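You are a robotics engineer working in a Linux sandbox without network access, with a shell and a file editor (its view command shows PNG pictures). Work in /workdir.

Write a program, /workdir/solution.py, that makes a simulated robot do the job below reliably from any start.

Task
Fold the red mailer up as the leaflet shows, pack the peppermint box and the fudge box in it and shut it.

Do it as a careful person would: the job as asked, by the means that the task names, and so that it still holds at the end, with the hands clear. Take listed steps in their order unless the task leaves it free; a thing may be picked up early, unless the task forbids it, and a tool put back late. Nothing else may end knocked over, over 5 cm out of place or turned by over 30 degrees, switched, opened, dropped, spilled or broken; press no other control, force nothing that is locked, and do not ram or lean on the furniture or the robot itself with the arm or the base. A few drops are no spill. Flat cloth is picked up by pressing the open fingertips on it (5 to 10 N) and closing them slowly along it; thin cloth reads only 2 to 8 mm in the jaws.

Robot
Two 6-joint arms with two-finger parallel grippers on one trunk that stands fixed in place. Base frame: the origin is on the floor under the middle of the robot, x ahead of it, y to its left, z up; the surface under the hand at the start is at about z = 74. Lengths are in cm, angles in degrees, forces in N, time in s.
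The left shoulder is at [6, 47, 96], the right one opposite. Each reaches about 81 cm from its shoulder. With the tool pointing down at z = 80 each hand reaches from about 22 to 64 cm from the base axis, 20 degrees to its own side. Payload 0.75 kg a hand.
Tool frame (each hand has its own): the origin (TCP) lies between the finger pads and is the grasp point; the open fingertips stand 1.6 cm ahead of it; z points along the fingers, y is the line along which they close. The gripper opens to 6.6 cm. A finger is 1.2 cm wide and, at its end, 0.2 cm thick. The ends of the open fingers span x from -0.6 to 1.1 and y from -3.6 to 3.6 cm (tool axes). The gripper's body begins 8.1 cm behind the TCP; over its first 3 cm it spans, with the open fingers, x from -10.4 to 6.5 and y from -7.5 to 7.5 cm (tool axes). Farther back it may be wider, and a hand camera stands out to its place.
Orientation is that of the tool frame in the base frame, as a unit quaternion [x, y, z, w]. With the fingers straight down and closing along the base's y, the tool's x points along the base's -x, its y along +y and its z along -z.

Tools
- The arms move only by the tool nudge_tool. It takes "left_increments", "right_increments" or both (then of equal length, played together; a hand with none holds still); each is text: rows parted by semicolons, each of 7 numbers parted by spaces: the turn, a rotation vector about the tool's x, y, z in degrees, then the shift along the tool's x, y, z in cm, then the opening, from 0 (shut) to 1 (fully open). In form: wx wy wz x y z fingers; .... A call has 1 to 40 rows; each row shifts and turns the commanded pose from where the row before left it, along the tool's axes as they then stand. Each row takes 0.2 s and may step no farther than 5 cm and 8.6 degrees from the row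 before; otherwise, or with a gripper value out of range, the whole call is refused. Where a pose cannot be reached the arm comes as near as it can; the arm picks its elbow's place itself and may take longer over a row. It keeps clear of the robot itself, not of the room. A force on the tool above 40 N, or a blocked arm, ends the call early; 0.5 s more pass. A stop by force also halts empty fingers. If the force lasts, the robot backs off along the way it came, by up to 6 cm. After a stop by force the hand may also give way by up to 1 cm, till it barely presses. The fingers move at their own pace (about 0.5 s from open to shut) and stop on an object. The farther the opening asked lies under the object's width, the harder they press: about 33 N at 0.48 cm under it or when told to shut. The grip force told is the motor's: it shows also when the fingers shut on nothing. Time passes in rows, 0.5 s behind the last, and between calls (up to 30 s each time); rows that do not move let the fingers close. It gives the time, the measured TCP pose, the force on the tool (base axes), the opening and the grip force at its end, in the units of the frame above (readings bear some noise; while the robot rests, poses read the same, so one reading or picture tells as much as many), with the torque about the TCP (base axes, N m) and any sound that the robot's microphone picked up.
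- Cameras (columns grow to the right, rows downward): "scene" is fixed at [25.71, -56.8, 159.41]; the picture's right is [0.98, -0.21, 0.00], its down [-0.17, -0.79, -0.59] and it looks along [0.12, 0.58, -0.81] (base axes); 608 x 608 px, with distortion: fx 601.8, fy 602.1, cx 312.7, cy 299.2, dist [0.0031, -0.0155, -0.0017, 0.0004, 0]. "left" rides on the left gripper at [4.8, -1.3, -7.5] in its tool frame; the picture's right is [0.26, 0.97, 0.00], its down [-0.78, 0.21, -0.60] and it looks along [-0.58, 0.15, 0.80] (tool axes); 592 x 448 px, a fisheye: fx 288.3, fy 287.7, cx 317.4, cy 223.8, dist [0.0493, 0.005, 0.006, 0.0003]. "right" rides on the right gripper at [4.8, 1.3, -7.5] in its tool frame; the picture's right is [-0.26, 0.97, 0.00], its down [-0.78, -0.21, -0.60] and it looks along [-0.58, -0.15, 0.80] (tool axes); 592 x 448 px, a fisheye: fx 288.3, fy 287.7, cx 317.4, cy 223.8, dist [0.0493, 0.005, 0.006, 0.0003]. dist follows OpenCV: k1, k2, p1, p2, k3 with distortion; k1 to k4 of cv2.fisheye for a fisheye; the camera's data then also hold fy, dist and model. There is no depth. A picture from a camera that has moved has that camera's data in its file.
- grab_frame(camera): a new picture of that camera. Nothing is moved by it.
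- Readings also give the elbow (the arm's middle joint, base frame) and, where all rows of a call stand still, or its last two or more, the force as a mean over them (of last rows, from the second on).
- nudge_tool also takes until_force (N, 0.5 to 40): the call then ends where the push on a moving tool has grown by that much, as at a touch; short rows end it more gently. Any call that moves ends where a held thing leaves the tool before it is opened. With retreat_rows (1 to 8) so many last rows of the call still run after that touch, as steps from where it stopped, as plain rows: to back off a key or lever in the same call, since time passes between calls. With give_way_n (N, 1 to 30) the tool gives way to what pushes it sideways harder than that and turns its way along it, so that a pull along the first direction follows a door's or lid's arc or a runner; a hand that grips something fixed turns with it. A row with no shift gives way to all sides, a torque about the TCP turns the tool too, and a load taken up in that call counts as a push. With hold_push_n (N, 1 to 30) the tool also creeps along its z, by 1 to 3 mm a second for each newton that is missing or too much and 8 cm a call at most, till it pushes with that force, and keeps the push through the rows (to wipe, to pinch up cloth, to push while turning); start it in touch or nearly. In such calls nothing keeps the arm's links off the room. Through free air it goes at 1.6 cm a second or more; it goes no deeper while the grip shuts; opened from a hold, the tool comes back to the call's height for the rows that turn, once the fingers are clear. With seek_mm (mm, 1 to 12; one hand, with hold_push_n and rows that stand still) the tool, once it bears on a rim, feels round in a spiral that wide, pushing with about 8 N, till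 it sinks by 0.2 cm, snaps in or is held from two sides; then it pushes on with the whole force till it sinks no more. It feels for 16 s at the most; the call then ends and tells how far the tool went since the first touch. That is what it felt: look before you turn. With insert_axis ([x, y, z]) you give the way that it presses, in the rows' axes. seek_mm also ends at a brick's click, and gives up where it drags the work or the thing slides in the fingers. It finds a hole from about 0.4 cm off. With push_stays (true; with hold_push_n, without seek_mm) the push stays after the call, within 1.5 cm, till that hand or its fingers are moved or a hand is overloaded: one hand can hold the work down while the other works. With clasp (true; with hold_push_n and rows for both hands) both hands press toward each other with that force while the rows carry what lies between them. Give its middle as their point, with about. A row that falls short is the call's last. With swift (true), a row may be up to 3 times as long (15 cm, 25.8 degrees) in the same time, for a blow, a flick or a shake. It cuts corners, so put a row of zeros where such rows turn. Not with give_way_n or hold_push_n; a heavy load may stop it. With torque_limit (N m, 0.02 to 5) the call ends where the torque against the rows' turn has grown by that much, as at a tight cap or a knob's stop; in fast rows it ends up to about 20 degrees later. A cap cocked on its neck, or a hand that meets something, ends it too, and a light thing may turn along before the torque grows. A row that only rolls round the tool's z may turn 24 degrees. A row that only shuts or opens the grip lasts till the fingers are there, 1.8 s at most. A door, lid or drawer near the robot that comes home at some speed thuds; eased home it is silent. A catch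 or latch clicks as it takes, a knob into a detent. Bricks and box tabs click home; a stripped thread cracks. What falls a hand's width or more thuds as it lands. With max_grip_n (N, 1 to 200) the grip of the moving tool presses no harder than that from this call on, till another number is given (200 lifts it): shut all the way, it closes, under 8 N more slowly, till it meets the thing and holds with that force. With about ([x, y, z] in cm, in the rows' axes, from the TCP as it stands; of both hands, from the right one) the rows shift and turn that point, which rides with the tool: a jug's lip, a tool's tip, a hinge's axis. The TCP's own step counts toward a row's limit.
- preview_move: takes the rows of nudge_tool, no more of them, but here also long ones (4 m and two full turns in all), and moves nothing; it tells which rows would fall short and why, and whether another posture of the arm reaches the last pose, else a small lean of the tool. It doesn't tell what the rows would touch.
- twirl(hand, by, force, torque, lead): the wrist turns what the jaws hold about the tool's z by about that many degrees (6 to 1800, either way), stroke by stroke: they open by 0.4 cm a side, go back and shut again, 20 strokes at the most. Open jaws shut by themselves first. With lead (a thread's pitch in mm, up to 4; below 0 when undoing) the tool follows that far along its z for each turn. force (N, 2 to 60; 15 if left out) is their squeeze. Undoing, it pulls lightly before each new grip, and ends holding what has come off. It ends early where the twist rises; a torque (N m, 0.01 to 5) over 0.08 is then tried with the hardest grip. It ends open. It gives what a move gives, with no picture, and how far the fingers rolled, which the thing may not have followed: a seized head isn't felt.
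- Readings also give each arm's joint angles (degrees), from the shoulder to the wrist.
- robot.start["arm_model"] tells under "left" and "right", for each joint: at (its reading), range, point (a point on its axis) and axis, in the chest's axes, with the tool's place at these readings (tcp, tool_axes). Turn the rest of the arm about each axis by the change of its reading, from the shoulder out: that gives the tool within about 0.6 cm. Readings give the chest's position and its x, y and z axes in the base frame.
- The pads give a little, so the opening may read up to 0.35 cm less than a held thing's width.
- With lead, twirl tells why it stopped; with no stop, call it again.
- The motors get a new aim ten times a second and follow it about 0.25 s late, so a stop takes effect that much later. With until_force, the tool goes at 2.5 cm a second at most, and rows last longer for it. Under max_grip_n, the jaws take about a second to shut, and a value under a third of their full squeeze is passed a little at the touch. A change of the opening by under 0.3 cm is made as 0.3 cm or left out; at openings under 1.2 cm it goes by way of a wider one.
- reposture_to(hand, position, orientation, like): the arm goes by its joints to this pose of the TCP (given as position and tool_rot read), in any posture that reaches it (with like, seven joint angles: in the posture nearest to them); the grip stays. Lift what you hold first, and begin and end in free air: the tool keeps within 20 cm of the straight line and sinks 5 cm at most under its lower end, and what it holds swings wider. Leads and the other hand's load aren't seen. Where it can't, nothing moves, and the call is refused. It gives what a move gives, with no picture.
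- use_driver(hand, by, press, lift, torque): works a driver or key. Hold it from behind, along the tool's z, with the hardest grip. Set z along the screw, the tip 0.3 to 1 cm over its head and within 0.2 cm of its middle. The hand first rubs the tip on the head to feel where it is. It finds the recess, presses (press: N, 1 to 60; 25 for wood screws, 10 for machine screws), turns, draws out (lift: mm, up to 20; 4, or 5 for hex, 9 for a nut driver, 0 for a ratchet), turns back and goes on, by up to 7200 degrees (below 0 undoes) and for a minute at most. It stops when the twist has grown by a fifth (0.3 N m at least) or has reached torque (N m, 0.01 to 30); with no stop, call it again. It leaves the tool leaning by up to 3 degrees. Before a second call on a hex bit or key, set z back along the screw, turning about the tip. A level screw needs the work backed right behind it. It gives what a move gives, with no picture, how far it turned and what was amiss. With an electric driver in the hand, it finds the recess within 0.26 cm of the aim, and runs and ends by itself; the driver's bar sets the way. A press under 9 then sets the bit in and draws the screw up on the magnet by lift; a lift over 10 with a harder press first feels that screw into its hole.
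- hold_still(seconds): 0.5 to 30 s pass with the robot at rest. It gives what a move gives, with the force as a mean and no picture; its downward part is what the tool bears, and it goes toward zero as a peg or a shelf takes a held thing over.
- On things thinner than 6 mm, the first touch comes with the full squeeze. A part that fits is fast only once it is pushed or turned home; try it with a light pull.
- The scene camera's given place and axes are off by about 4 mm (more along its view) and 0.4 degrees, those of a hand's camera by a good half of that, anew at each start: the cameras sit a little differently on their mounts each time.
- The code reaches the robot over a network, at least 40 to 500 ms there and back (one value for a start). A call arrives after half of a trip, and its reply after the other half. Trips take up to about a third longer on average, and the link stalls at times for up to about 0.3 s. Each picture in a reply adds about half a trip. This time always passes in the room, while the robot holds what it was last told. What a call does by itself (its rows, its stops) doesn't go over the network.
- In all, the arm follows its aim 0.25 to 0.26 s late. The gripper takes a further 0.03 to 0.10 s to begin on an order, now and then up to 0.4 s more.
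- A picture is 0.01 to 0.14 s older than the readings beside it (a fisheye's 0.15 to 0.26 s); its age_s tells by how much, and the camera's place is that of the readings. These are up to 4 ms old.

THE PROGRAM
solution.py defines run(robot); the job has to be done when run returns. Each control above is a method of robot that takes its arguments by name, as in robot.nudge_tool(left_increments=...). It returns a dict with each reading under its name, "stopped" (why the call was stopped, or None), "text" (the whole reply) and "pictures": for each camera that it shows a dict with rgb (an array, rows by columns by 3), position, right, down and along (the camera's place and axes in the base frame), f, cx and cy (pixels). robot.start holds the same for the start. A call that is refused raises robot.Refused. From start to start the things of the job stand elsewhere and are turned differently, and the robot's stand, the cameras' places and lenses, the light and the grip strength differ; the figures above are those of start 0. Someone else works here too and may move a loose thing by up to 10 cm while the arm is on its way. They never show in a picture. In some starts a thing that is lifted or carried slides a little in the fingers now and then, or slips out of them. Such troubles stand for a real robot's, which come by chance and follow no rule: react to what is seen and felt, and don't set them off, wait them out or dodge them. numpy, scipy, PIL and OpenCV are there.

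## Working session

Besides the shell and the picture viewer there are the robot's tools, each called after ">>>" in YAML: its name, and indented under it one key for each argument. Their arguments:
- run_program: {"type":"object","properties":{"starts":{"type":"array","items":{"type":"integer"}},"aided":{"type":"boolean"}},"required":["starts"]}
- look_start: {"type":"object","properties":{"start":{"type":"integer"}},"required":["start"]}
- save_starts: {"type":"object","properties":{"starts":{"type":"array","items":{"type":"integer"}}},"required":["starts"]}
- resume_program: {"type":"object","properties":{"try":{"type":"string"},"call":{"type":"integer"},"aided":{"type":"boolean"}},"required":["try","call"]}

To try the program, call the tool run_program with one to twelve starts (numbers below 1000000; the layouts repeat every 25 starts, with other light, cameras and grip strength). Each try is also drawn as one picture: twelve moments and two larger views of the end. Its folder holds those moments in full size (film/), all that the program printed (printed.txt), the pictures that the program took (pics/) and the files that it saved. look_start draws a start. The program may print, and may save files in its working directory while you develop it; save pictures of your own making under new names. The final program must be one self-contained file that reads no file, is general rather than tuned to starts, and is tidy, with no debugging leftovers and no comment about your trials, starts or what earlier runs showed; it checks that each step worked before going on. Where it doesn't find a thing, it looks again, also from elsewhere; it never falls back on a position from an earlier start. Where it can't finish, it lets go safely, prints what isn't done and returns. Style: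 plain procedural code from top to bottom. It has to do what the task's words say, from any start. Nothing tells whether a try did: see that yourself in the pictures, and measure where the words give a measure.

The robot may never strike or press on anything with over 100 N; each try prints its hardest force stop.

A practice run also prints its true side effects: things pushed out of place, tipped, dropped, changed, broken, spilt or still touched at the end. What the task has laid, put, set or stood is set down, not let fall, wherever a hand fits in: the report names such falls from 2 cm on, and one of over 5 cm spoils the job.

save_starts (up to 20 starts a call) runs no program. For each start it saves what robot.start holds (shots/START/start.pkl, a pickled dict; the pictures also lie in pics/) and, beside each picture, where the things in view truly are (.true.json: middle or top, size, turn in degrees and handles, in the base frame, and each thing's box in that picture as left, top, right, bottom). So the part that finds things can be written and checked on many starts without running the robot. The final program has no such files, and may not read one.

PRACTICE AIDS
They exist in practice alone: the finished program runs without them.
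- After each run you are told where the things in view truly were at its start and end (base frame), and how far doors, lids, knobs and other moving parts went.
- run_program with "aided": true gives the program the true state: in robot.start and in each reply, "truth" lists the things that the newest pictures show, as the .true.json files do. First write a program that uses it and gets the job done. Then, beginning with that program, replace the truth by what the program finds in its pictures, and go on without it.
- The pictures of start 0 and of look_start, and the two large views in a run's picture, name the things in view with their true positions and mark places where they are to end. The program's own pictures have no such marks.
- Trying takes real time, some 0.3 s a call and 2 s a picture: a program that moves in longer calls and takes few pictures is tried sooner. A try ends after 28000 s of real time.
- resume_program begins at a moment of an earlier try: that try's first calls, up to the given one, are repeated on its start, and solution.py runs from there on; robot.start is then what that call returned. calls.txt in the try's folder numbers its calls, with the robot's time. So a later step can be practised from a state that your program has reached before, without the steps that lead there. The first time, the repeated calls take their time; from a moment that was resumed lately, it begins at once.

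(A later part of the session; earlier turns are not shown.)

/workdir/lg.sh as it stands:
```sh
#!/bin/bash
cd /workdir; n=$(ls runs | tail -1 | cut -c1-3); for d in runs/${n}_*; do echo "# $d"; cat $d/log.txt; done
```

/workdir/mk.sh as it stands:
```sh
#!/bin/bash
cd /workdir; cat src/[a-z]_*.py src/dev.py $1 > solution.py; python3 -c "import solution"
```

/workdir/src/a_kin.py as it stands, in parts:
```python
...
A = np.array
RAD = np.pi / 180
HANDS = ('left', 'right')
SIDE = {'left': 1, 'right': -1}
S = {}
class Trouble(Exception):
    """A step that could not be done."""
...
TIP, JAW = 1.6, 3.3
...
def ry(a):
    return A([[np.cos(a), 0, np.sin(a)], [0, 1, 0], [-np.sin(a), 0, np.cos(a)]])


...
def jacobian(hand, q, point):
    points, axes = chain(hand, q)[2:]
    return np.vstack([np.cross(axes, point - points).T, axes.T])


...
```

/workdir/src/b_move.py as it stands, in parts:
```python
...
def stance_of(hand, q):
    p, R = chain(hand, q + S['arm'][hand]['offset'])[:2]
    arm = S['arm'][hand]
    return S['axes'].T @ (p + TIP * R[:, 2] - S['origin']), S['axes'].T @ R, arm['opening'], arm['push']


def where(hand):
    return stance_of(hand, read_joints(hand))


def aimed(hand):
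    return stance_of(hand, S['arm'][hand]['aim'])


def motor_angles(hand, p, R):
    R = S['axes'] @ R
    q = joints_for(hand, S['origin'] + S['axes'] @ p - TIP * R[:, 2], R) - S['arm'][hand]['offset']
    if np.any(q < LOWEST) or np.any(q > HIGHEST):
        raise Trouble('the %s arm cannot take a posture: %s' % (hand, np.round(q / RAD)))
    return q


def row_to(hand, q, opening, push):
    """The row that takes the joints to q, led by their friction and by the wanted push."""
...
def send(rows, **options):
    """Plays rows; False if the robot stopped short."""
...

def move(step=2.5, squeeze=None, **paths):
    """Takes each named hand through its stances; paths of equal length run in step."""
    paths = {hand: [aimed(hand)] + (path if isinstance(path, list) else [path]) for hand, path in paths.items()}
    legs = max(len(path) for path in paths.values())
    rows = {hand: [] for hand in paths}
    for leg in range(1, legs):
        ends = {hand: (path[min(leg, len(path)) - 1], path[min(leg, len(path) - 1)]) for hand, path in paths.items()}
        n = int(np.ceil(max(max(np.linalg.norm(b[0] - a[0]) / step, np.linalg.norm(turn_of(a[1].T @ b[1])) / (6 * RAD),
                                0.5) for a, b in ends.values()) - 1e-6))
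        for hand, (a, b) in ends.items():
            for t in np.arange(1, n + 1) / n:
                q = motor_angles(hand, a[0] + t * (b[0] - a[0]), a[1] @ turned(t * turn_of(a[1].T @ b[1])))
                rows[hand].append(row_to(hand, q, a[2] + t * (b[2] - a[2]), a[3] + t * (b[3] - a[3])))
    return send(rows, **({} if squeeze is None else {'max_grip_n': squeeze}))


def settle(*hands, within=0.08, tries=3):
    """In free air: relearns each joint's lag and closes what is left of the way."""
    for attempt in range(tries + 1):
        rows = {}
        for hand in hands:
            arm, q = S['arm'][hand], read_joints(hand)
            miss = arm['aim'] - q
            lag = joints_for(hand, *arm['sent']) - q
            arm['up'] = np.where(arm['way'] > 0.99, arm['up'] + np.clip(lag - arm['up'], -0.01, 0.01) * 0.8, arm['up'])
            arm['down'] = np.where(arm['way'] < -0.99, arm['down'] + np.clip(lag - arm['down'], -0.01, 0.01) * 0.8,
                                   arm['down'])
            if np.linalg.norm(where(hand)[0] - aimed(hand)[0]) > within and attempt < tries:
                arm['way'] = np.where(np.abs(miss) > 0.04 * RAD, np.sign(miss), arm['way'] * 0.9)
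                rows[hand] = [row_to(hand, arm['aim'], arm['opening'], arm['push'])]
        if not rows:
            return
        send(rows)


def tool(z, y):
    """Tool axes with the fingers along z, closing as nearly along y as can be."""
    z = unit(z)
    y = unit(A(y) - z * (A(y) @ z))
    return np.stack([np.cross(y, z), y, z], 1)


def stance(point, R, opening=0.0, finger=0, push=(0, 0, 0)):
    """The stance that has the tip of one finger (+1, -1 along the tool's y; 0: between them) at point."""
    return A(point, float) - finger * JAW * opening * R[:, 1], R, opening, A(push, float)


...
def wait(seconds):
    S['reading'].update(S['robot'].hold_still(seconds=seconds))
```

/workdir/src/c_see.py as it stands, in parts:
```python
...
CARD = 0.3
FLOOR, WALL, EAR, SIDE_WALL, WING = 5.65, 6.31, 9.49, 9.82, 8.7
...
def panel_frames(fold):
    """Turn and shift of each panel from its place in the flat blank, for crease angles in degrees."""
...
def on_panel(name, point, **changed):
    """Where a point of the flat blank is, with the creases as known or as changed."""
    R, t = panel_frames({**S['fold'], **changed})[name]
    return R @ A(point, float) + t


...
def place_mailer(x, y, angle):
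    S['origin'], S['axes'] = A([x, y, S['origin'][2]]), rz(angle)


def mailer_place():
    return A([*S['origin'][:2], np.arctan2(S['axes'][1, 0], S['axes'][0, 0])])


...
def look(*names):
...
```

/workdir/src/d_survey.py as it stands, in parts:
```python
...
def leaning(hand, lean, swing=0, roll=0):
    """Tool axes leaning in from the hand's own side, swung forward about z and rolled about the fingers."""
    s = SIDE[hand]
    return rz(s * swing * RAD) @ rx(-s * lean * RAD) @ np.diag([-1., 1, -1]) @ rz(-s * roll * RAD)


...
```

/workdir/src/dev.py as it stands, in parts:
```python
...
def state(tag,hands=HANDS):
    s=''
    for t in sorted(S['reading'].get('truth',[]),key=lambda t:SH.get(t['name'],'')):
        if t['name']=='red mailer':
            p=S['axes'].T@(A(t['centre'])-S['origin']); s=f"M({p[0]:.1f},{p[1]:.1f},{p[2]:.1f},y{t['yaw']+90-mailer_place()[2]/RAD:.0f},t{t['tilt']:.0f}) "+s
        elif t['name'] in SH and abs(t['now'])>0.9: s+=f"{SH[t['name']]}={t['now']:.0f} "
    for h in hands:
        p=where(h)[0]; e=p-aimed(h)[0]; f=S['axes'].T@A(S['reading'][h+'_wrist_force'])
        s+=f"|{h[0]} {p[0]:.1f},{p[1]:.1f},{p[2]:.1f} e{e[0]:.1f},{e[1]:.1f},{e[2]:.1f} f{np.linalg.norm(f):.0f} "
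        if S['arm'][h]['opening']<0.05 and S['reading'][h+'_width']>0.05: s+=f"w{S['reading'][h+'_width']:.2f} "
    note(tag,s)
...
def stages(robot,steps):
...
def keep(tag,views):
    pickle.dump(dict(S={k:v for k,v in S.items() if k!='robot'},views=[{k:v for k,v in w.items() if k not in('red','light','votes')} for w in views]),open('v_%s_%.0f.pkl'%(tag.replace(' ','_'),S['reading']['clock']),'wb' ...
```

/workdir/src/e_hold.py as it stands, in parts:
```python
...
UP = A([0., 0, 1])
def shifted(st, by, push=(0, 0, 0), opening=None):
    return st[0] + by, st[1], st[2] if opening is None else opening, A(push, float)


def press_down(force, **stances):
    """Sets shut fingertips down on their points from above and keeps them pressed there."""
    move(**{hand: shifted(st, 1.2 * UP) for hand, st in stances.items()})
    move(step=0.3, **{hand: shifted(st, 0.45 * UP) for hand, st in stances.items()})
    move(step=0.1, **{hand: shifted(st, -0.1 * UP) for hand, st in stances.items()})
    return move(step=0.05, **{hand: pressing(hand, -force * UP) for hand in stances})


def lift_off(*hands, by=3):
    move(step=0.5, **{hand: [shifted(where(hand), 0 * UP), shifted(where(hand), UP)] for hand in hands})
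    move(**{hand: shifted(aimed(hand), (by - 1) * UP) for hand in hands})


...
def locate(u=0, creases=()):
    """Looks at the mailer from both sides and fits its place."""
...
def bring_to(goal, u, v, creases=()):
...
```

```bash
cd /workdir && cat > src/f_fold.py <<'E'
# ---------------------------------------------------------------- folding
def other(hand):
    return HANDS[1 - HANDS.index(hand)]


def riding(name, st, **changed):
    """A stance given on the flat blank, carried along with a panel."""
    R, t = panel_frames({**S['fold'], **changed})[name]
    return R @ st[0] + t, R @ st[1], st[2], R @ st[3]


def back_off(hand, by, opening=0.8):
    """Opens the fingers and draws them back along their length."""
    move(squeeze=200, **{hand: shifted(aimed(hand), 0, opening=opening)})
    move(step=1.2, **{hand: shifted(aimed(hand), -by * aimed(hand)[1][:, 2])})


def hold_down(hand, u, v, lean):
    st = stance([u, v, CARD + 0.1], leaning(hand, lean, 0, 90))
    move(**{hand: shifted(st, 8 * UP)})
    press_down(8, **{hand: st})


def hold_side(hand):
    """Holds the blank down by a flat side wall, with two spread fingertips so that it cannot turn."""
    st = stance([-0.5, SIDE[hand] * 17.5, CARD + 0.05], leaning(hand, 28, 0, 90), 1)
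    move(**{hand: shifted(st, 8 * UP + [0, SIDE[hand] * 2, 0])})
    press_down(12, **{hand: st})


def lift_edge(hand, u, v, radius, R, angle=48):
    """Lifts a flat panel: one fingertip, set on the table, closes onto the cut edge and carries it up."""
    outward = A([0., SIDE[hand], 0])
    finger = np.sign(R[:, 1] @ outward)
    outside = A([u, 0, 0]) + (v + 0.55) * outward

    def tip(point, opening=0.9, push=(0, 0, 0)):
        return shifted(stance(point, R, 0.9, finger), 0, push, opening)
    for attempt in range(3):
        move(**{hand: [tip(outside + 8 * UP), tip(outside + 1.5 * UP)]})
        settle(hand, tries=1)
        move(step=0.3, **{hand: tip(outside + 0.6 * UP)})
        move(step=0.1, **{hand: tip(outside - 0.25 * UP)})
        move(squeeze=7, **{hand: shifted(aimed(hand), 0, opening=0.25)})
        state('closed', [hand])
        arc = []
        for a in np.linspace(0, angle, 13)[1:] * RAD:
            ray = np.cos(a) * outward + np.sin(a) * UP
            arc.append(tip(outside + radius * (ray - outward) - 0.2 * a * ray, 0.25, -6 * ray))
        move(step=0.16, **{hand: arc[:7]})
        state('arc', [hand])
        if S['reading'][hand + '_width'] > 2.2:
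            move(step=0.16, **{hand: arc[7:]})
            state('arc', [hand])
            return
        move(squeeze=200, **{hand: shifted(aimed(hand), 0, opening=1)})
        move(step=1, **{hand: shifted(aimed(hand), (radius / 2 + 1) * outward)})
    raise Trouble('an edge of the blank would not lift')


def fold_back_ear(hand):
    s, ear = SIDE[hand], hand + ' back ear'
    hold_down(other(hand), 8.3, -s * 3, 22)
    lift_edge(hand, 8.3, 14.87, 5.38, leaning(hand, 7))

    def at(angle, opening=0.25):
        point = on_panel(ear, (8.3, s * (EAR + np.interp(angle, [50, 90], [5.2, 3.8])), 0), **{ear: angle})
        return stance(point, leaning(hand, np.interp(angle, [90, 172], [7, 25])), opening, s)
    for a, b in ((70, 120), (120, 178)):
        move(step=0.5, **{hand: [at(angle) for angle in np.linspace(a, b, 7)]})
        look('scene'); state('pushed')
    wait(4)
    move(step=0.8, squeeze=200, **{hand: [at(angle, np.interp(angle, [90, 140], [0.8, 0.25]))
                                          for angle in np.linspace(178, 75, 10)]})
    move(**{hand: shifted(aimed(hand), 9 * UP)})
    lift_off(other(hand), by=12)
    S['fold'][ear] = 90
    look('scene'); state('let go')


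def ear_grip(hand, angle, lean, short=0):
    """The stance that pinches a folded back ear with the back wall at an angle, or stands open short of that."""
    ear = hand + ' back ear'
    point = on_panel(ear, (8.2, SIDE[hand] * (EAR + 2.9), CARD / 2), back=angle, floor=0, **{ear: 90})
    R = ry(-lean * RAD) @ leaning(hand, 0)
    return stance(point - short * R[:, 2], R, min(short, 0.8))


def raise_back(hand):
    helper = other(hand)
    hold_down(helper, -4.5, SIDE[helper] * 3, 30)
    move(**{hand: [shifted(ear_grip(hand, 0, -40, 5), 5 * UP), ear_grip(hand, 0, -40, 5)]})
    move(step=1.2, **{hand: shifted(ear_grip(hand, 0, -40), 0, opening=0.8)})
    move(**{hand: ear_grip(hand, 0, -40)})
    state('pinched')

    def swing(start, end):
        move(step=0.5, **{hand: [ear_grip(hand, angle, angle - 40) for angle in np.linspace(start, end, 19)]})
    swing(0, 90)
    look('scene'); state('raised')
    wait(5)
    swing(90, 48)
    look('scene'); state('back down')
    lift_off(helper, by=12)
    move(**{helper: front_grip(helper, 42, 0, 7)})
    swing(48, 0)
    S['fold'].update({'floor': 42, 'back': 42})
    views = look('scene', helper); state('tipped')
    keep('tipped', views)


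def front_grip(hand, tip, angle, short=0, shift=(0, 0, 0)):
    """The stance that pinches the front wall from its top edge, or stands open short of that."""
    s = SIDE[hand]
    R = tool([np.cos(8 * RAD), -s * np.sin(8 * RAD), 0], [0, 0, s])
    return shifted(riding('front', stance((-8.8 - short, s * 4, CARD / 2), R, min(short, 1)), floor=tip, front=angle), A(shift))


def raise_front(hand):
    helper, tip = other(hand), S['fold']['floor']
    move(step=1.5, **{hand: shifted(front_grip(hand, tip, 0), 0, opening=1)})
    move(**{hand: front_grip(hand, tip, 0)})
    look('scene'); state('pinched')
    back_off(helper, 5)
    move(**{helper: shifted(aimed(helper), [0, SIDE[helper] * 16, 5])})
    place = mailer_place()
    shift = S['axes'].T @ A([37 - place[0], -place[1], 0])
    keys = A([(tip, 0, 0), (25, 55, 0.6), (8, 88, 1), (3, 112, 1)])
    move(step=0.8, **{hand: [front_grip(hand, t, angle, 0, share * shift)
                             for a, b in zip(keys, keys[1:]) for t, angle, share in np.linspace(a, b, 6)[1:]]})
    look('scene'); state('front up')
    wait(3)
    move(step=0.8, **{hand: [front_grip(hand, 3, angle, 0, shift) for angle in np.linspace(112, 62, 8)]})
    back_off(hand, 6)
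    place_mailer(37, 0, place[2])
    S['fold'].update({'floor': 0, 'front': 62, 'back': 40})
    look('scene'); state('let go')


def crease_front(hand):
    start = S['fold']['front']
    R = ry(-12 * RAD) @ leaning(hand, 0)

    def at(angle, off=0.5):
        return stance(on_panel('front', (-FLOOR - 4.9, 0, 0), front=angle) + off * R[:, 0], R, 0.8)
    first = at(start, 2)
    move(**{hand: [shifted(first, 9 * UP), shifted(first, 3.5 * UP)]})
    move(step=1, **{hand: first})
    move(step=0.8, **{hand: [at(angle) for angle in np.linspace(start, 168, 16)]})
    look('scene'); state('pushed')
    wait(30)
    move(step=1, **{hand: [at(angle) for angle in np.linspace(168, 70, 12)]})
    move(**{hand: shifted(aimed(hand), 8 * UP)})
    S['fold']['front'] = 88
    look('scene'); state('let go')


E
python3 - <<'E'
p='src/dev.py'; s=open(p).read()
s=s.replace("if S['arm'][h]['opening']<0.05 and S['reading'][h+'_width']>0.05:","if S['arm'][h]['opening']<0.05 and S['reading'][h+'_width']>0.05 or abs(S['arm'][h]['opening']*6.6-S['reading'][h+'_width'])>.2:")
open(p,'w').write(s)
E
cat > exp.py <<'E'
def first_drag():
    x,y,a=mailer_place()
    bring_to(A([30.5,np.clip(y,-3,3),0]),8.5,12.3)
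def ear1(): fold_back_ear('left')
def ear2(): fold_back_ear('right')
def back1():
    locate(2,['left back ear','right back ear'])
    raise_back('right')
def front1(): raise_front('left')
def loc2():
    move(**{h:shifted(aimed(h),3*UP,opening=1) for h in HANDS})
    locate(-2,['back','front','left back ear','right back ear'])
def front2():
    hold_side('right'); crease_front('left')
def run(robot): stages(robot,[survey,first_drag,ear1,ear2,back1,front1,loc2,front2])
E
./mk.sh exp.py
```

```text
(no output)
```

>>> resume_program:
  try: "019_start7"
  call: 43
  aided: true

```text
start 7: the program ran to its end; ended at 191 s after 55 calls; force stops 0; side effects: post box back is still touched; picture: runs/030_start7/film.png
truly, at the start (base frame, cm): red mailer middle [35.3, -4.2, 74.1], turned -81.0 degrees; peppermint box middle [45.3, 26.8, 74.8], turned -57.0 degrees; red mailer inside top [35.7, -4.2, 74.3], turned -81.0 degrees; fudge box middle [53.4, -30.3, 74.9], turned 10.0 degrees; red mailer right wall top middle [38.0, -20.5, 74.1], turned to 0.0 degrees (shut 90.0, open 0.0); red mailer right inner wall middle [38.6, -23.9, 74.1], turned to 0.0 degrees (shut 90.0, open 0.0); red mailer right outer wall middle [37.4, -17.1, 74.1], turned to -0.0 degrees (shut 90.0, open 0.0); red mailer right front ear middle [28.7, -17.5, 74.1], turned to -0.0 degrees (shut 90.0, open 0.0); red mailer right back ear middle [45.8, -14.7, 74.1], turned to 0.0 degrees (shut 90.0, open 0.0); red mailer left front ear middle [24.8, 6.2, 74.1], turned to -0.0 degrees (shut 90.0, open 0.0); red mailer left wall top middle [32.6, 12.0, 74.1], turned to 0.0 degrees (shut 90.0, open 0.0); red mailer left outer wall middle [33.2, 8.6, 74.1], turned to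 -0.0 degrees (shut 90.0, open 0.0); red mailer left inner wall middle [32.0, 15.4, 74.1], turned to 0.0 degrees (shut 90.0, open 0.0); red mailer front wall middle [26.6, -5.7, 74.1], turned to 0.0 degrees (shut 90.0, open 0.0); red mailer left back ear middle [41.9, 9.0, 74.1], turned to 0.0 degrees (shut 90.0, open 0.0); red mailer back wall middle [44.0, -2.8, 74.1], turned to -0.0 degrees (shut 90.0, open 0.0)
truly, at the end (base frame, cm): red mailer middle [30.7, -2.6, 74.2], turned -87.0 degrees; peppermint box middle [45.3, 26.8, 74.8], turned -57.0 degrees; red mailer inside top [31.1, -2.6, 74.3], turned -87.0 degrees; fudge box middle [53.4, -30.3, 74.9], turned 10.0 degrees; red mailer back wall middle [39.5, -2.2, 74.1], turned to 0.0 degrees (shut 90.0, open 0.0); red mailer right back ear middle [39.9, -14.2, 74.2], turned to 0.3 degrees (shut 90.0, open 0.0); red mailer left back ear middle [38.9, 7.4, 76.7], turned to 87.6 degrees (shut 90.0, open 0.0); red mailer right wall top middle [31.5, -19.1, 74.2], turned to -0.0 degrees (shut 90.0, open 0.0); red mailer lid middle [48.1, -1.8, 74.1], turned to 0.0 degrees (shut 90.0, open 0.0); red mailer right outer wall middle [31.3, -15.6, 74.2], turned to 0.1 degrees (shut 90.0, open 0.0); red mailer right inner wall middle [31.7, -22.5, 74.2], turned to -0.0 degrees (shut 90.0, open 0.0); red mailer right lid wing middle [48.7, -12.8, 74.2], turned to 0.1 degrees (shut 90.0, open 0.0); red mailer left lid wing middle [47.6, 9.3, 74.2], turned to 0.7 degrees (shut 90.0, open 0.0); red mailer left outer wall middle [30.1, 10.4, 74.2], turned to 0.1 degrees (shut 90.0, open 0.0); red mailer left wall top middle [29.9, 13.9, 74.2], turned to -0.0 degrees (shut 90.0, open 0.0); red mailer front wall middle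 [21.9, -3.0, 74.2], turned to -0.0 degrees (shut 90.0, open 0.0)
truly, parts that move: red mailer right wall top turns from 90 (shut) to 0 (open) degrees: 0 at the start, 0 to 0 on the way, -0 at the end; red mailer right inner wall turns from 90 (shut) to 0 (open) degrees: 0 at the start, 0 to 0 on the way, -0 at the end; red mailer right outer wall turns from 90 (shut) to 0 (open) degrees: -0 at the start, -0 to 0.2 on the way, 0.1 at the end; red mailer right front ear turns from 90 (shut) to 0 (open) degrees: -0 at the start, -0 to -0 on the way, 0 at the end; red mailer right back ear turns from 90 (shut) to 0 (open) degrees: 0 at the start, 0 to 0.4 on the way, 0.3 at the end; red mailer left front ear turns from 90 (shut) to 0 (open) degrees: -0 at the start, -0 to -0 on the way, 0 at the end; red mailer left wall top turns from 90 (shut) to 0 (open) degrees: 0 at the start, 0 to 0 on the way, -0 at the end; red mailer left outer wall turns from 90 (shut) to 0 (open) degrees: -0 at the start, -0 to 0.1 on the way, 0.1 at the end
```

```bash
cd /workdir && ./lg.sh
```

```text
# runs/030_start7
closed M(0.3,-0.1,0.2,y-1,t0) |l 8.7,12.6,0.6 e0.4,0.2,0.5 f19 w4.55 
arc M(0.3,-0.1,0.2,y-1,t0) lbe=22 |l 8.7,12.5,2.5 e0.4,0.8,-0.3 f13 w3.85 
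arc M(0.3,-0.1,0.2,y-1,t0) lbe=45 |l 8.7,11.3,4.2 e0.4,0.7,-0.0 f28 w3.85 
pushed M(0.3,-0.1,0.2,y-1,t0) lbe=119 |l 8.6,6.1,5.0 e0.3,-0.8,1.3 f14 |r 8.6,-3.0,0.5 e0.1,-0.1,-0.0 f14 
pushed M(0.1,0.4,0.2,y0,t0) lbe=169 |l 8.4,4.1,1.6 e0.1,-0.8,0.8 f14 |r 8.3,-2.5,0.5 e-0.1,0.4,0.0 f10 
let go M(-0.1,0.7,0.2,y0,t0) lbe=88 |l 8.4,8.3,13.6 e0.1,0.1,-0.0 f8 |r 8.1,-2.3,12.4 e-0.1,0.1,-0.1 f8 
== ear1 done, call 69, t=115 M(-0.1,0.7,0.2,y0,t0) lbe=88 |l 8.5,8.3,13.6 e0.2,0.1,0.0 f8 |r 8.1,-2.2,12.5 e-0.1,0.1,-0.0 f7 
closed M(-0.0,0.6,0.2,y0,t0) lbe=88 |r 8.3,-13.1,0.5 e0.0,-0.6,0.3 f23 w4.55 
arc M(-0.0,0.6,0.2,y0,t0) lbe=88 |r 7.9,-11.0,2.8 e-0.4,0.7,-0.0 f9 
closed M(-0.0,0.6,0.2,y0,t0) lbe=88 |r 8.3,-13.2,0.5 e-0.0,-0.7,0.4 f19 w4.42 
arc M(-0.0,0.6,0.2,y0,t0) lbe=88 |r 7.9,-11.0,2.9 e-0.4,0.7,0.0 f9 
closed M(-0.0,0.6,0.2,y0,t0) lbe=88 |r 8.5,-13.2,0.4 e0.2,-0.8,0.3 f22 w4.37 
arc M(-0.0,0.6,0.2,y0,t0) lbe=88 |r 7.9,-11.1,2.9 e-0.4,0.7,0.1 f8 
TROUBLE an edge of the blank would not lift
```

```bash
cd /workdir
python3 - <<'E'
p='src/f_fold.py'; s=open(p).read()
a=s.index("    outside = A([u, 0, 0])"); b=s.index("    raise Trouble('an edge")
s=s[:a]+'''    outside = stance(A([u, 0, 0]) + (v + 0.5) * outward, R, 1, finger)
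    for attempt in range(3):
        move(**{hand: [shifted(outside, 8 * UP), shifted(outside, 1.5 * UP)]})
        settle(hand, tries=1)
        move(step=0.3, **{hand: shifted(outside, 0.6 * UP)})
        move(step=0.1, **{hand: shifted(outside, -0.2 * UP)})
        state('down', [hand])
        move(squeeze=15, **{hand: shifted(aimed(hand), 0, opening=0)})
        state('closed', [hand])
        start, opening = where(hand)[0], max(S['reading'][hand + '_width'] / (2 * JAW) - 0.2, 0.1)
        arc = []
        for a in np.linspace(0, angle, 13)[1:] * RAD:
            ray = np.cos(a) * outward + np.sin(a) * UP
            arc.append((start + radius * (ray - outward), R, opening, -8 * ray))
        S['arm'][hand]['opening'] = opening
        move(step=0.16, squeeze=7, **{hand: arc[:7]})
        state('arc', [hand])
        if S['reading'][hand + '_width'] > 2 * JAW * opening + 0.3:
            move(step=0.16, **{hand: arc[7:]})
            state('arc', [hand])
            return
        move(squeeze=200, **{hand: shifted(aimed(hand), 0, opening=1)})
        move(step=1, **{hand: shifted(aimed(hand), (radius / 2 + 1) * outward)})
'''+s[b:]
open(p,'w').write(s)
E
./mk.sh exp.py
```

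```text
(no output)
```

>>> resume_program:
  try: "030_start7"
  call: 69
  aided: true

```text
start 7: the program ran to its end; ended at 192 s after 35 calls; force stops 0; side effects: post box is still touched; picture: runs/031_start7/film.png
truly, at the start (base frame, cm): red mailer middle [35.3, -4.2, 74.1], turned -81.0 degrees; peppermint box middle [45.3, 26.8, 74.8], turned -57.0 degrees; red mailer inside top [35.7, -4.2, 74.3], turned -81.0 degrees; fudge box middle [53.4, -30.3, 74.9], turned 10.0 degrees; red mailer right wall top middle [38.0, -20.5, 74.1], turned to 0.0 degrees (shut 90.0, open 0.0); red mailer right inner wall middle [38.6, -23.9, 74.1], turned to 0.0 degrees (shut 90.0, open 0.0); red mailer right outer wall middle [37.4, -17.1, 74.1], turned to -0.0 degrees (shut 90.0, open 0.0); red mailer right front ear middle [28.7, -17.5, 74.1], turned to -0.0 degrees (shut 90.0, open 0.0); red mailer right back ear middle [45.8, -14.7, 74.1], turned to 0.0 degrees (shut 90.0, open 0.0); red mailer left front ear middle [24.8, 6.2, 74.1], turned to -0.0 degrees (shut 90.0, open 0.0); red mailer left wall top middle [32.6, 12.0, 74.1], turned to 0.0 degrees (shut 90.0, open 0.0); red mailer left outer wall middle [33.2, 8.6, 74.1], turned to -0.0 degrees (shut 90.0, open 0.0); red mailer left inner wall middle [32.0, 15.4, 74.1], turned to 0.0 degrees (shut 90.0, open 0.0); red mailer front wall middle [26.6, -5.7, 74.1], turned to 0.0 degrees (shut 90.0, open 0.0); red mailer left back ear middle [41.9, 9.0, 74.1], turned to 0.0 degrees (shut 90.0, open 0.0); red mailer back wall middle [44.0, -2.8, 74.1], turned to -0.0 degrees (shut 90.0, open 0.0)
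truly, at the end (base frame, cm): red mailer middle [30.8, -2.6, 74.2], turned -87.0 degrees; peppermint box middle [45.3, 26.8, 74.8], turned -57.0 degrees; red mailer inside top [31.2, -2.6, 74.3], turned -87.0 degrees; fudge box middle [53.4, -30.3, 74.9], turned 10.0 degrees; red mailer front wall middle [22.0, -3.1, 74.2], turned to 0.0 degrees (shut 90.0, open 0.0); red mailer left front ear middle [21.5, 8.9, 74.2], turned to 0.0 degrees (shut 90.0, open 0.0); red mailer left outer wall middle [30.1, 10.4, 74.2], turned to 0.1 degrees (shut 90.0, open 0.0); red mailer left wall top middle [29.9, 13.8, 74.2], turned to -0.0 degrees (shut 90.0, open 0.0); red mailer back wall middle [39.6, -2.2, 74.2], turned to -0.0 degrees (shut 90.0, open 0.0); red mailer left back ear middle [39.0, 7.4, 76.7], turned to 87.5 degrees (shut 90.0, open 0.0); red mailer right outer wall middle [31.5, -15.6, 74.2], turned to 0.0 degrees (shut 90.0, open 0.0); red mailer right wall top middle [31.7, -19.1, 74.2], turned to -0.0 degrees (shut 90.0, open 0.0); red mailer right front ear middle [22.8, -15.1, 74.2], turned to 0.0 degrees (shut 90.0, open 0.0); red mailer right back ear middle [40.1, -13.9, 75.2], turned to 25.8 degrees (shut 90.0, open 0.0); red mailer right inner wall middle [31.8, -22.5, 74.2], turned to -0.0 degrees (shut 90.0, open 0.0); red mailer left inner wall middle [29.8, 17.3, 74.2], turned to -0.0 degrees (shut 90.0, open 0.0)
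truly, parts that move: red mailer right wall top turns from 90 (shut) to 0 (open) degrees: 0 at the start, 0 to 0 on the way, -0 at the end; red mailer right inner wall turns from 90 (shut) to 0 (open) degrees: 0 at the start, 0 to 0 on the way, -0 at the end; red mailer right outer wall turns from 90 (shut) to 0 (open) degrees: -0 at the start, -0 to 0.2 on the way, 0 at the end; red mailer right front ear turns from 90 (shut) to 0 (open) degrees: -0 at the start, -0 to -0 on the way, 0 at the end; red mailer right back ear turns from 90 (shut) to 0 (open) degrees: 0 at the start, -0.1 to 58.8 on the way, 25.8 at the end; red mailer left front ear turns from 90 (shut) to 0 (open) degrees: -0 at the start, -0 to -0 on the way, 0 at the end; red mailer left wall top turns from 90 (shut) to 0 (open) degrees: 0 at the start, 0 to 0 on the way, -0 at the end; red mailer left outer wall turns from 90 (shut) to 0 (open) degrees: -0 at the start, -0 to 0.1 on the way, 0.1 at the end
```

```bash
cd /workdir && ./lg.sh
```

```text
# runs/031_start7
down M(-0.0,0.6,0.2,y0,t0) lbe=88 |r 8.2,-12.1,0.6 e-0.1,-0.0,0.4 f15 
closed M(-0.0,0.6,0.2,y0,t0) lbe=88 |r 8.4,-12.9,0.3 e0.1,-0.8,0.1 f20 w2.13 
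arc M(-0.0,0.7,0.2,y0,t0) lbe=88 rbe=29 |r 8.3,-12.4,2.9 e-0.1,-0.1,0.0 f13 w1.77 
arc M(-0.0,0.7,0.2,y0,t0) lbe=88 rbe=59 |r 8.3,-10.9,4.8 e-0.0,0.2,0.5 f14 
pushed M(-0.0,0.7,0.2,y0,t0) lbe=88 rbe=26 |l 8.2,3.1,0.4 e-0.0,0.2,-0.0 f14 |r 8.2,-7.0,3.4 e-0.1,-0.1,-0.3 f6 
pushed M(-0.0,0.7,0.2,y0,t0) lbe=88 rbe=26 |l 8.2,3.1,0.4 e-0.0,0.2,-0.0 f14 |r 8.3,-5.0,0.9 e-0.0,-0.0,0.1 f9 
let go M(-0.0,0.7,0.2,y0,t0) lbe=88 rbe=26 |l 8.0,3.3,12.1 e-0.2,0.2,-0.3 f8 |r 8.4,-8.0,13.8 e0.1,0.1,0.2 f5 
== ear2 done, call 95, t=176 M(-0.0,0.7,0.2,y0,t0) lbe=88 rbe=26 |l 8.1,3.2,12.2 e-0.1,0.1,-0.2 f8 |r 8.4,-8.0,13.9 e0.1,0.1,0.3 f6 
located 0.96 place [30.62 -2.34  2.86] lbe=93 rbe=86
    M(0.1,-0.2,0.2,y0,t0) lbe=88 rbe=26 
TROUBLE a place is out of reach of the right hand
```

```bash
cd /workdir
python3 - <<'E'
p='src/f_fold.py'; s=open(p).read()
a=s.index("        move(step=0.16, squeeze=7"); b=s.index("    raise Trouble('an edge")
s=s[:a]+'''        move(step=0.16, squeeze=7, **{hand: arc[:7]})
        state('arc', [hand])
        held = S['reading'][hand + '_width'] > 2 * JAW * opening + 0.3
        if held:
            move(step=0.16, **{hand: arc[7:]})
            state('arc', [hand])
        move(squeeze=200, **{hand: shifted(aimed(hand), 0, opening=1)})
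        move(step=1, **{hand: shifted(aimed(hand), (radius / 2) * outward)})
        if held:
            return
'''+s[b:]
a=s.index("    def at(angle, opening=0.25):"); b=s.index("    move(**{hand: shifted(aimed(hand), 9 * UP)})")
s=s[:a]+'''    def at(angle, r=3.9, opening=0.6):
        point = on_panel(ear, (8.3, s * (EAR + r), 0), **{ear: angle})
        return stance(point, leaning(hand, np.interp(angle, [50, 130], [45, 25])), opening, s)
    move(**{hand: [at(22, 8), at(7, 7)]})
    move(step=0.6, **{hand: [at(9, 5), at(18, 4.2)]})
    for a, b in ((30, 120), (120, 180)):
        move(step=0.6, **{hand: [at(angle) for angle in np.linspace(a, b, 9)]})
        look('scene'); state('pushed')
    wait(4)
    move(step=0.8, **{hand: [at(angle) for angle in np.linspace(180, 75, 10)]})
'''+s[b:]
s=s.replace("move(**{hand: shifted(aimed(hand), 9 * UP)})","move(**{hand: shifted(aimed(hand), -9 * aimed(hand)[1][:, 2])})")
s=s.replace("point = on_panel(ear, (8.2, SIDE[hand] * (EAR + 2.9)","point = on_panel(ear, (8.7, SIDE[hand] * (EAR + 2.7)")
s=s.replace("def ear_grip(hand, angle, lean, short=0):","def ear_grip(hand, angle, lean):").replace(", or stands open short of that.\"\"\"\n    ear =",".\"\"\"\n    ear =")
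s=s.replace('''    R = ry(-lean * RAD) @ leaning(hand, 0)
    return stance(point - short * R[:, 2], R, min(short, 0.8))''','''    return stance(point, ry(-lean * RAD) @ leaning(hand, 0))''')
s=s.replace('''    move(**{hand: [shifted(ear_grip(hand, 0, -40, 5), 5 * UP), ear_grip(hand, 0, -40, 5)]})
    move(step=1.2, **{hand: shifted(ear_grip(hand, 0, -40), 0, opening=0.8)})
    move(**{hand: ear_grip(hand, 0, -40)})
''','''    first = ear_grip(hand, 0, -26)
    move(**{hand: shifted(first, 5 * UP, opening=0.8)})
    move(step=1.2, **{hand: shifted(first, 0, opening=0.8)})
    move(**{hand: first})
''')
s=s.replace("angle, angle - 40)","angle, angle - 26)").replace("swing(0, 90)","swing(0, 86)").replace("swing(90, 48)","swing(86, 46)").replace("swing(48, 0)","swing(46, 0)").replace("front_grip(helper, 42, 0, 7)","front_grip(helper, 40, 0, 7)").replace("{'floor': 42, 'back': 42}","{'floor': 40, 'back': 40}")
s=s.replace('''    back_off(helper, 5)
    move(**{helper: shifted(aimed(helper), [0, SIDE[helper] * 16, 5])})''','''    back_off(helper, 0)
    move(**{helper: [shifted(aimed(helper), 6 * UP), shifted(aimed(helper), [0, SIDE[helper] * 16, 9])]})''')
open(p,'w').write(s)
E
./mk.sh exp.py
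```

```text
(no output)
```

>>> resume_program:
  try: "030_start7"
  call: 69
  aided: true

```text
start 7: the program ran to its end; ended at 227 s after 51 calls; force stops 0; side effects: post box right back ear is still touched; picture: runs/032_start7/film.png
truly, at the start (base frame, cm): red mailer middle [35.3, -4.2, 74.1], turned -81.0 degrees; peppermint box middle [45.3, 26.8, 74.8], turned -57.0 degrees; red mailer inside top [35.7, -4.2, 74.3], turned -81.0 degrees; fudge box middle [53.4, -30.3, 74.9], turned 10.0 degrees; red mailer right wall top middle [38.0, -20.5, 74.1], turned to 0.0 degrees (shut 90.0, open 0.0); red mailer right inner wall middle [38.6, -23.9, 74.1], turned to 0.0 degrees (shut 90.0, open 0.0); red mailer right outer wall middle [37.4, -17.1, 74.1], turned to -0.0 degrees (shut 90.0, open 0.0); red mailer right front ear middle [28.7, -17.5, 74.1], turned to -0.0 degrees (shut 90.0, open 0.0); red mailer right back ear middle [45.8, -14.7, 74.1], turned to 0.0 degrees (shut 90.0, open 0.0); red mailer left front ear middle [24.8, 6.2, 74.1], turned to -0.0 degrees (shut 90.0, open 0.0); red mailer left wall top middle [32.6, 12.0, 74.1], turned to 0.0 degrees (shut 90.0, open 0.0); red mailer left outer wall middle [33.2, 8.6, 74.1], turned to -0.0 degrees (shut 90.0, open 0.0); red mailer left inner wall middle [32.0, 15.4, 74.1], turned to 0.0 degrees (shut 90.0, open 0.0); red mailer front wall middle [26.6, -5.7, 74.1], turned to 0.0 degrees (shut 90.0, open 0.0); red mailer left back ear middle [41.9, 9.0, 74.1], turned to 0.0 degrees (shut 90.0, open 0.0); red mailer back wall middle [44.0, -2.8, 74.1], turned to -0.0 degrees (shut 90.0, open 0.0)
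truly, at the end (base frame, cm): red mailer middle [30.7, -2.5, 74.2], turned -87.0 degrees; peppermint box middle [45.3, 26.8, 74.8], turned -57.0 degrees; red mailer inside top [31.1, -2.4, 74.4], turned -87.0 degrees; fudge box middle [53.4, -30.3, 74.9], turned 10.0 degrees; red mailer right back ear middle [37.4, -11.6, 78.2], turned to 90.2 degrees (shut 90.0, open 0.0); red mailer right outer wall middle [31.5, -15.4, 74.2], turned to 0.1 degrees (shut 90.0, open 0.0); red mailer right lid wing middle [45.6, -12.7, 82.4], turned to 0.2 degrees (shut 90.0, open 0.0); red mailer back wall middle [38.7, -2.0, 76.5], turned to 42.9 degrees (shut 90.0, open 0.0); red mailer right wall top middle [31.7, -18.9, 74.2], turned to -0.0 degrees (shut 90.0, open 0.0); red mailer lid middle [44.9, -1.7, 82.4], turned to 0.0 degrees (shut 90.0, open 0.0); red mailer right inner wall middle [31.9, -22.3, 74.3], turned to -0.0 degrees (shut 90.0, open 0.0); red mailer front wall middle [22.0, -3.0, 74.2], turned to 1.3 degrees (shut 90.0, open 0.0); red mailer right front ear middle [22.8, -14.9, 74.2], turned to 0.0 degrees (shut 90.0, open 0.0); red mailer left back ear middle [36.3, 7.5, 78.2], turned to 87.6 degrees (shut 90.0, open 0.0); red mailer left front ear middle [21.4, 9.0, 74.2], turned to 0.1 degrees (shut 90.0, open 0.0); red mailer left outer wall middle [30.0, 10.5, 74.2], turned to 0.2 degrees (shut 90.0, open 0.0)
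truly, parts that move: red mailer right wall top turns from 90 (shut) to 0 (open) degrees: 0 at the start, 0 to 0 on the way, -0 at the end; red mailer right inner wall turns from 90 (shut) to 0 (open) degrees: 0 at the start, 0 to 0 on the way, -0 at the end; red mailer right outer wall turns from 90 (shut) to 0 (open) degrees: -0 at the start, -0 to 0.2 on the way, 0.1 at the end; red mailer right front ear turns from 90 (shut) to 0 (open) degrees: -0 at the start, -0 to -0 on the way, 0 at the end; red mailer right back ear turns from 90 (shut) to 0 (open) degrees: 0 at the start, -0.1 to 172 on the way, 90.2 at the end; red mailer left front ear turns from 90 (shut) to 0 (open) degrees: -0 at the start, -0 to 0.1 on the way, 0.1 at the end; red mailer left wall top turns from 90 (shut) to 0 (open) degrees: 0 at the start, 0 to 0 on the way, -0 at the end; red mailer left outer wall turns from 90 (shut) to 0 (open) degrees: -0 at the start, -0 to 0.2 on the way, 0.2 at the end
```

```bash
cd /workdir && ./lg.sh
```

```text
# runs/032_start7
down M(-0.0,0.6,0.2,y0,t0) lbe=88 |r 8.2,-12.2,0.6 e-0.1,-0.1,0.4 f15 
closed M(-0.0,0.6,0.2,y0,t0) lbe=88 |r 8.3,-12.9,0.3 e0.0,-0.8,0.1 f22 w2.11 
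arc M(-0.0,0.6,0.2,y0,t0) lbe=88 rbe=26 |r 8.3,-12.4,2.7 e-0.0,-0.2,-0.2 f14 w1.98 
arc M(-0.0,0.7,0.2,y0,t0) lbe=88 rbe=61 |r 8.3,-10.8,4.9 e-0.0,0.3,0.6 f13 
pushed M(-0.0,0.7,0.2,y0,t0) lbe=88 rbe=110 |l 8.3,3.1,0.4 e0.0,0.1,-0.0 f14 |r 8.5,-5.9,4.5 e0.2,0.0,-0.0 f15 
pushed M(0.1,0.7,0.2,y0,t0) lbe=88 rbe=172 |l 8.3,3.1,0.4 e0.0,0.2,-0.1 f13 |r 8.6,-3.6,1.8 e0.3,0.2,0.7 f28 
let go M(0.1,0.7,0.2,y0,t0) lbe=88 rbe=102 |l 8.4,3.3,12.4 e0.1,0.2,-0.0 f8 |r 8.1,-14.6,12.2 e-0.2,0.1,0.1 f12 
== ear2 done, call 99, t=183 M(0.1,0.7,0.2,y0,t0) lbe=88 rbe=102 |l 8.5,3.3,12.5 e0.1,0.1,0.1 f7 |r 8.1,-14.6,12.2 e-0.2,0.1,0.1 f12 
located 0.97 place [30.68 -2.34  3.31] lbe=93 rbe=106
    M(0.1,-0.2,0.2,y-0,t0) lbe=88 rbe=102 
pinched M(0.1,-0.2,0.1,y-0,t0) lbe=88 rbe=91 |l -4.5,2.7,0.5 e0.0,-0.1,-0.1 f12 |r 8.8,-9.6,2.5 e0.1,-0.1,-0.4 f7 w0.18 
raised M(0.0,-0.3,0.1,y-0,t0) B=84 F=1 lbe=88 rbe=90 |l -4.5,2.7,0.5 e-0.0,-0.1,-0.1 f11 |r 3.7,-9.9,3.5 e0.5,-0.4,0.2 f6 w0.18 
back down M(0.1,-0.3,0.2,y-0,t1) B=43 F=1 lbe=88 rbe=90 |l -4.5,2.7,0.5 e-0.0,-0.1,-0.1 f11 |r 6.3,-9.7,4.1 e0.5,-0.2,-0.1 f14 w0.18 
TROUBLE the left arm cannot take a posture: [ 66.  16. 118.  47.   4. 149.]
```

```bash
cd /workdir
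python3 - <<'E'
p='src/b_move.py'; s=open(p).read()
a=s.index("def move("); b=s.index("def settle(")
s=s[:a]+'''def between(hand, a, b, t):
    """Joint angles part of the way from a to b: the wrist turns evenly while the fingertips go straight."""
    point = (1 - t) * stance_of(hand, a)[0] + t * stance_of(hand, b)[0]
    q = a + t * (b - a)
    for _ in range(3):
        tip = stance_of(hand, q)[0]
        q[:3] += np.linalg.solve(jacobian(hand, q, S['origin'] + S['axes'] @ tip)[:3, :3], S['axes'] @ (point - tip))
    return q


def move(step=2.5, squeeze=None, **paths):
    """Takes each named hand through its stances; paths of equal length run in step."""
    paths = {hand: [aimed(hand)] + (path if isinstance(path, list) else [path]) for hand, path in paths.items()}
    angles = {hand: [S['arm'][hand]['aim']] + [motor_angles(hand, *st[:2]) for st in path[1:]]
              for hand, path in paths.items()}
    rows = {hand: [] for hand in paths}
    for leg in range(1, max(len(path) for path in paths.values())):
        ends = {hand: (min(leg, len(path)) - 1, min(leg, len(path) - 1)) for hand, path in paths.items()}
        n = int(np.ceil(max(max(np.linalg.norm(paths[hand][j][0] - paths[hand][i][0]) / step, 0.5,
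                                np.linalg.norm(angles[hand][j] - angles[hand][i]) / (5.5 * RAD))
                            for hand, (i, j) in ends.items()) - 1e-6))
        for hand, (i, j) in ends.items():
            a, b = paths[hand][i], paths[hand][j]
            for t in np.arange(1, n + 1) / n:
                q = between(hand, angles[hand][i], angles[hand][j], t)
                rows[hand].append(row_to(hand, q, a[2] + t * (b[2] - a[2]), a[3] + t * (b[3] - a[3])))
    return send(rows, **({} if squeeze is None else {'max_grip_n': squeeze}))


'''+s[b:]
open(p,'w').write(s)
p='src/f_fold.py'; s=open(p).read()
s=s.replace("(120, 180))","(120, 174))").replace("np.linspace(180, 75, 10)","np.linspace(174, 75, 10)")
open(p,'w').write(s)
E
./mk.sh exp.py
```

```text
(no output)
```

>>> resume_program:
  try: "032_start7"
  call: 99
  aided: true

```text
start 7: the program ran to its end; ended at 361 s after 68 calls; force stops 0; side effects: post box right roll is still touched; post box right inner is still touched; picture: runs/033_start7/film.png
truly, at the start (base frame, cm): red mailer middle [35.3, -4.2, 74.1], turned -81.0 degrees; peppermint box middle [45.3, 26.8, 74.8], turned -57.0 degrees; red mailer inside top [35.7, -4.2, 74.3], turned -81.0 degrees; fudge box middle [53.4, -30.3, 74.9], turned 10.0 degrees; red mailer right wall top middle [38.0, -20.5, 74.1], turned to 0.0 degrees (shut 90.0, open 0.0); red mailer right inner wall middle [38.6, -23.9, 74.1], turned to 0.0 degrees (shut 90.0, open 0.0); red mailer right outer wall middle [37.4, -17.1, 74.1], turned to -0.0 degrees (shut 90.0, open 0.0); red mailer right front ear middle [28.7, -17.5, 74.1], turned to -0.0 degrees (shut 90.0, open 0.0); red mailer right back ear middle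 [45.8, -14.7, 74.1], turned to 0.0 degrees (shut 90.0, open 0.0); red mailer left front ear middle [24.8, 6.2, 74.1], turned to -0.0 degrees (shut 90.0, open 0.0); red mailer left wall top middle [32.6, 12.0, 74.1], turned to 0.0 degrees (shut 90.0, open 0.0); red mailer left outer wall middle [33.2, 8.6, 74.1], turned to -0.0 degrees (shut 90.0, open 0.0); red mailer left inner wall middle [32.0, 15.4, 74.1], turned to 0.0 degrees (shut 90.0, open 0.0); red mailer front wall middle [26.6, -5.7, 74.1], turned to 0.0 degrees (shut 90.0, open 0.0); red mailer left back ear middle [41.9, 9.0, 74.1], turned to 0.0 degrees (shut 90.0, open 0.0); red mailer back wall middle [44.0, -2.8, 74.1], turned to -0.0 degrees (shut 90.0, open 0.0)
truly, at the end (base frame, cm): red mailer middle [40.5, -2.2, 74.2], turned -108.0 degrees; peppermint box middle [45.3, 26.8, 74.8], turned -57.0 degrees; red mailer inside top [40.9, -2.3, 74.3], turned -108.0 degrees; fudge box middle [53.4, -30.3, 74.9], turned 10.0 degrees; red mailer right wall top middle [35.5, -17.9, 74.1], turned to 0.2 degrees (shut 90.0, open 0.0); red mailer right inner wall middle [34.5, -21.2, 74.2], turned to 0.0 degrees (shut 90.0, open 0.0); red mailer right outer wall middle [36.6, -14.6, 74.1], turned to -0.1 degrees (shut 90.0, open 0.0); red mailer right front ear middle [28.6, -11.0, 74.2], turned to 0.0 degrees (shut 90.0, open 0.0); red mailer right back ear middle [43.8, -13.2, 78.0], turned to 89.6 degrees (shut 90.0, open 0.0); red mailer front wall middle [32.2, 0.5, 74.2], turned to 1.0 degrees (shut 90.0, open 0.0); red mailer right lid wing middle [51.4, -17.3, 81.5], turned to 0.2 degrees (shut 90.0, open 0.0); red mailer left front ear middle [36.0, 11.9, 74.2], turned to 0.2 degrees (shut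 90.0, open 0.0); red mailer back wall middle [48.3, -4.7, 76.1], turned to 38.6 degrees (shut 90.0, open 0.0); red mailer left outer wall middle [44.5, 10.2, 74.2], turned to 0.2 degrees (shut 90.0, open 0.0); red mailer left back ear middle [49.6, 5.0, 78.0], turned to 87.6 degrees (shut 90.0, open 0.0); red mailer lid middle [54.7, -6.8, 81.5], turned to -0.0 degrees (shut 90.0, open 0.0)
truly, parts that move: red mailer right wall top turns from 90 (shut) to 0 (open) degrees: 0 at the start, 0 to 0.2 on the way, 0.2 at the end; red mailer right inner wall turns from 90 (shut) to 0 (open) degrees: 0 at the start, 0 to 0 on the way, 0 at the end; red mailer right outer wall turns from 90 (shut) to 0 (open) degrees: -0 at the start, -0.1 to 0.2 on the way, -0.1 at the end; red mailer right front ear turns from 90 (shut) to 0 (open) degrees: -0 at the start, -0 to -0 on the way, 0 at the end; red mailer right back ear turns from 90 (shut) to 0 (open) degrees: 0 at the start, -0.1 to 172 on the way, 89.6 at the end; red mailer left front ear turns from 90 (shut) to 0 (open) degrees: -0 at the start, -0 to 0.2 on the way, 0.2 at the end; red mailer left wall top turns from 90 (shut) to 0 (open) degrees: 0 at the start, 0 to 0 on the way, -0 at the end; red mailer left outer wall turns from 90 (shut) to 0 (open) degrees: -0 at the start, -0 to 0.8 on the way, 0.2 at the end
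```

```bash
cd /workdir && ./lg.sh
```

```text
# runs/033_start7
located 0.98 place [30.68 -2.35  3.31] lbe=92 rbe=106
    M(0.1,-0.2,0.2,y-0,t0) lbe=88 rbe=102 
pinched M(0.1,-0.3,0.1,y-0,t0) lbe=88 rbe=91 |l -4.4,2.9,0.4 e0.0,-0.0,-0.0 f11 |r 8.7,-9.6,2.5 e0.0,-0.1,-0.4 f12 w0.18 
raised M(-0.0,-0.4,0.2,y-0,t0) B=84 F=1 lbe=88 rbe=90 |l -4.5,2.8,0.4 e-0.1,-0.1,-0.0 f11 |r 3.7,-9.9,3.5 e0.5,-0.4,0.1 f5 w0.18 
back down M(0.1,-0.3,0.2,y-0,t1) B=43 F=1 lbe=88 rbe=91 |l -4.5,2.9,0.4 e-0.0,-0.1,-0.0 f11 |r 6.3,-9.7,4.0 e0.5,-0.2,-0.2 f15 w0.18 
tipped M(1.7,0.2,4.3,y1,t43) B=40 F=1 L=3 lbe=88 rbe=90 |l -10.6,4.2,13.8 e0.2,0.2,-0.1 f4 |r 9.0,-9.2,2.7 e0.3,0.2,-0.1 f26 w0.18 
== back1 done, call 127, t=255 M(1.7,0.2,4.3,y1,t43) B=40 F=1 L=3 lbe=88 rbe=90 |l -10.6,4.2,13.8 e0.2,0.2,-0.1 f2 |r 9.0,-9.2,2.7 e0.3,0.3,-0.1 f25 w0.18 
stop ['left hand out of reach, approached as far as the arm can']
stop ['left hand out of reach, approached as far as the arm can']
pinched M(1.8,0.1,4.3,y1,t43) B=40 F=1 L=3 rbe=90 |l -8.4,4.0,12.0 e0.0,0.0,-0.0 f4 w3.30 |r 9.0,-9.2,2.7 e0.0,-0.0,-0.0 f19 w0.18 
front up M(9.7,-0.6,0.2,y-21,t0) B=39 F=1 lbe=88 rbe=90 |l 2.1,6.5,2.9 e0.0,0.5,-0.7 f21 |r 8.8,-25.3,11.5 e-0.2,-0.1,-0.2 f11 
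let go M(3.3,-2.6,0.2,y-21,t0) F=1 lbe=88 rbe=90 |l -9.4,5.2,8.5 e0.0,0.4,-0.5 f16 |r 2.4,-27.3,11.7 e-0.2,-0.1,-0.0 f6 
== front1 done, call 145, t=291 M(3.3,-2.6,0.2,y-21,t0) F=1 lbe=88 rbe=90 |l -9.4,5.2,8.5 e0.0,0.4,-0.5 f14 |r 2.4,-27.3,11.7 e-0.2,-0.1,-0.0 f7 
located 0.46 place [37.48 -1.22 -7.  ] F=63 B=42 lbe=92 rbe=106
    M(3.0,-0.8,0.2,y-11,t0) B=39 F=1 rbe=90 
== loc2 done, call 151, t=299 M(3.0,-0.8,0.2,y-11,t0) B=39 F=1 rbe=90 |l -4.8,13.9,13.6 e0.1,0.3,-0.4 f14 |r -0.4,-12.2,14.1 e-0.2,-0.2,0.1 f13 
pushed M(3.1,-0.6,0.2,y-11,t0) B=39 F=1 lbe=88 rbe=90 |l -1.5,0.3,0.6 e-0.1,0.3,-0.6 f21 |r -0.2,-17.2,0.6 e0.1,0.1,-0.1 f15 
let go M(3.1,-0.6,0.2,y-11,t0) B=39 F=1 lbe=88 rbe=90 |l -8.2,0.4,11.7 e-0.2,0.4,-0.9 f8 |r -0.1,-17.1,0.6 e0.1,0.1,-0.0 f15 
== front2 done, call 167, t=360 M(3.1,-0.6,0.2,y-11,t0) B=39 F=1 lbe=88 rbe=90 |l -8.1,0.3,11.8 e-0.2,0.3,-0.8 f9 |r -0.1,-17.1,0.6 e0.1,0.1,-0.0 f14 
```

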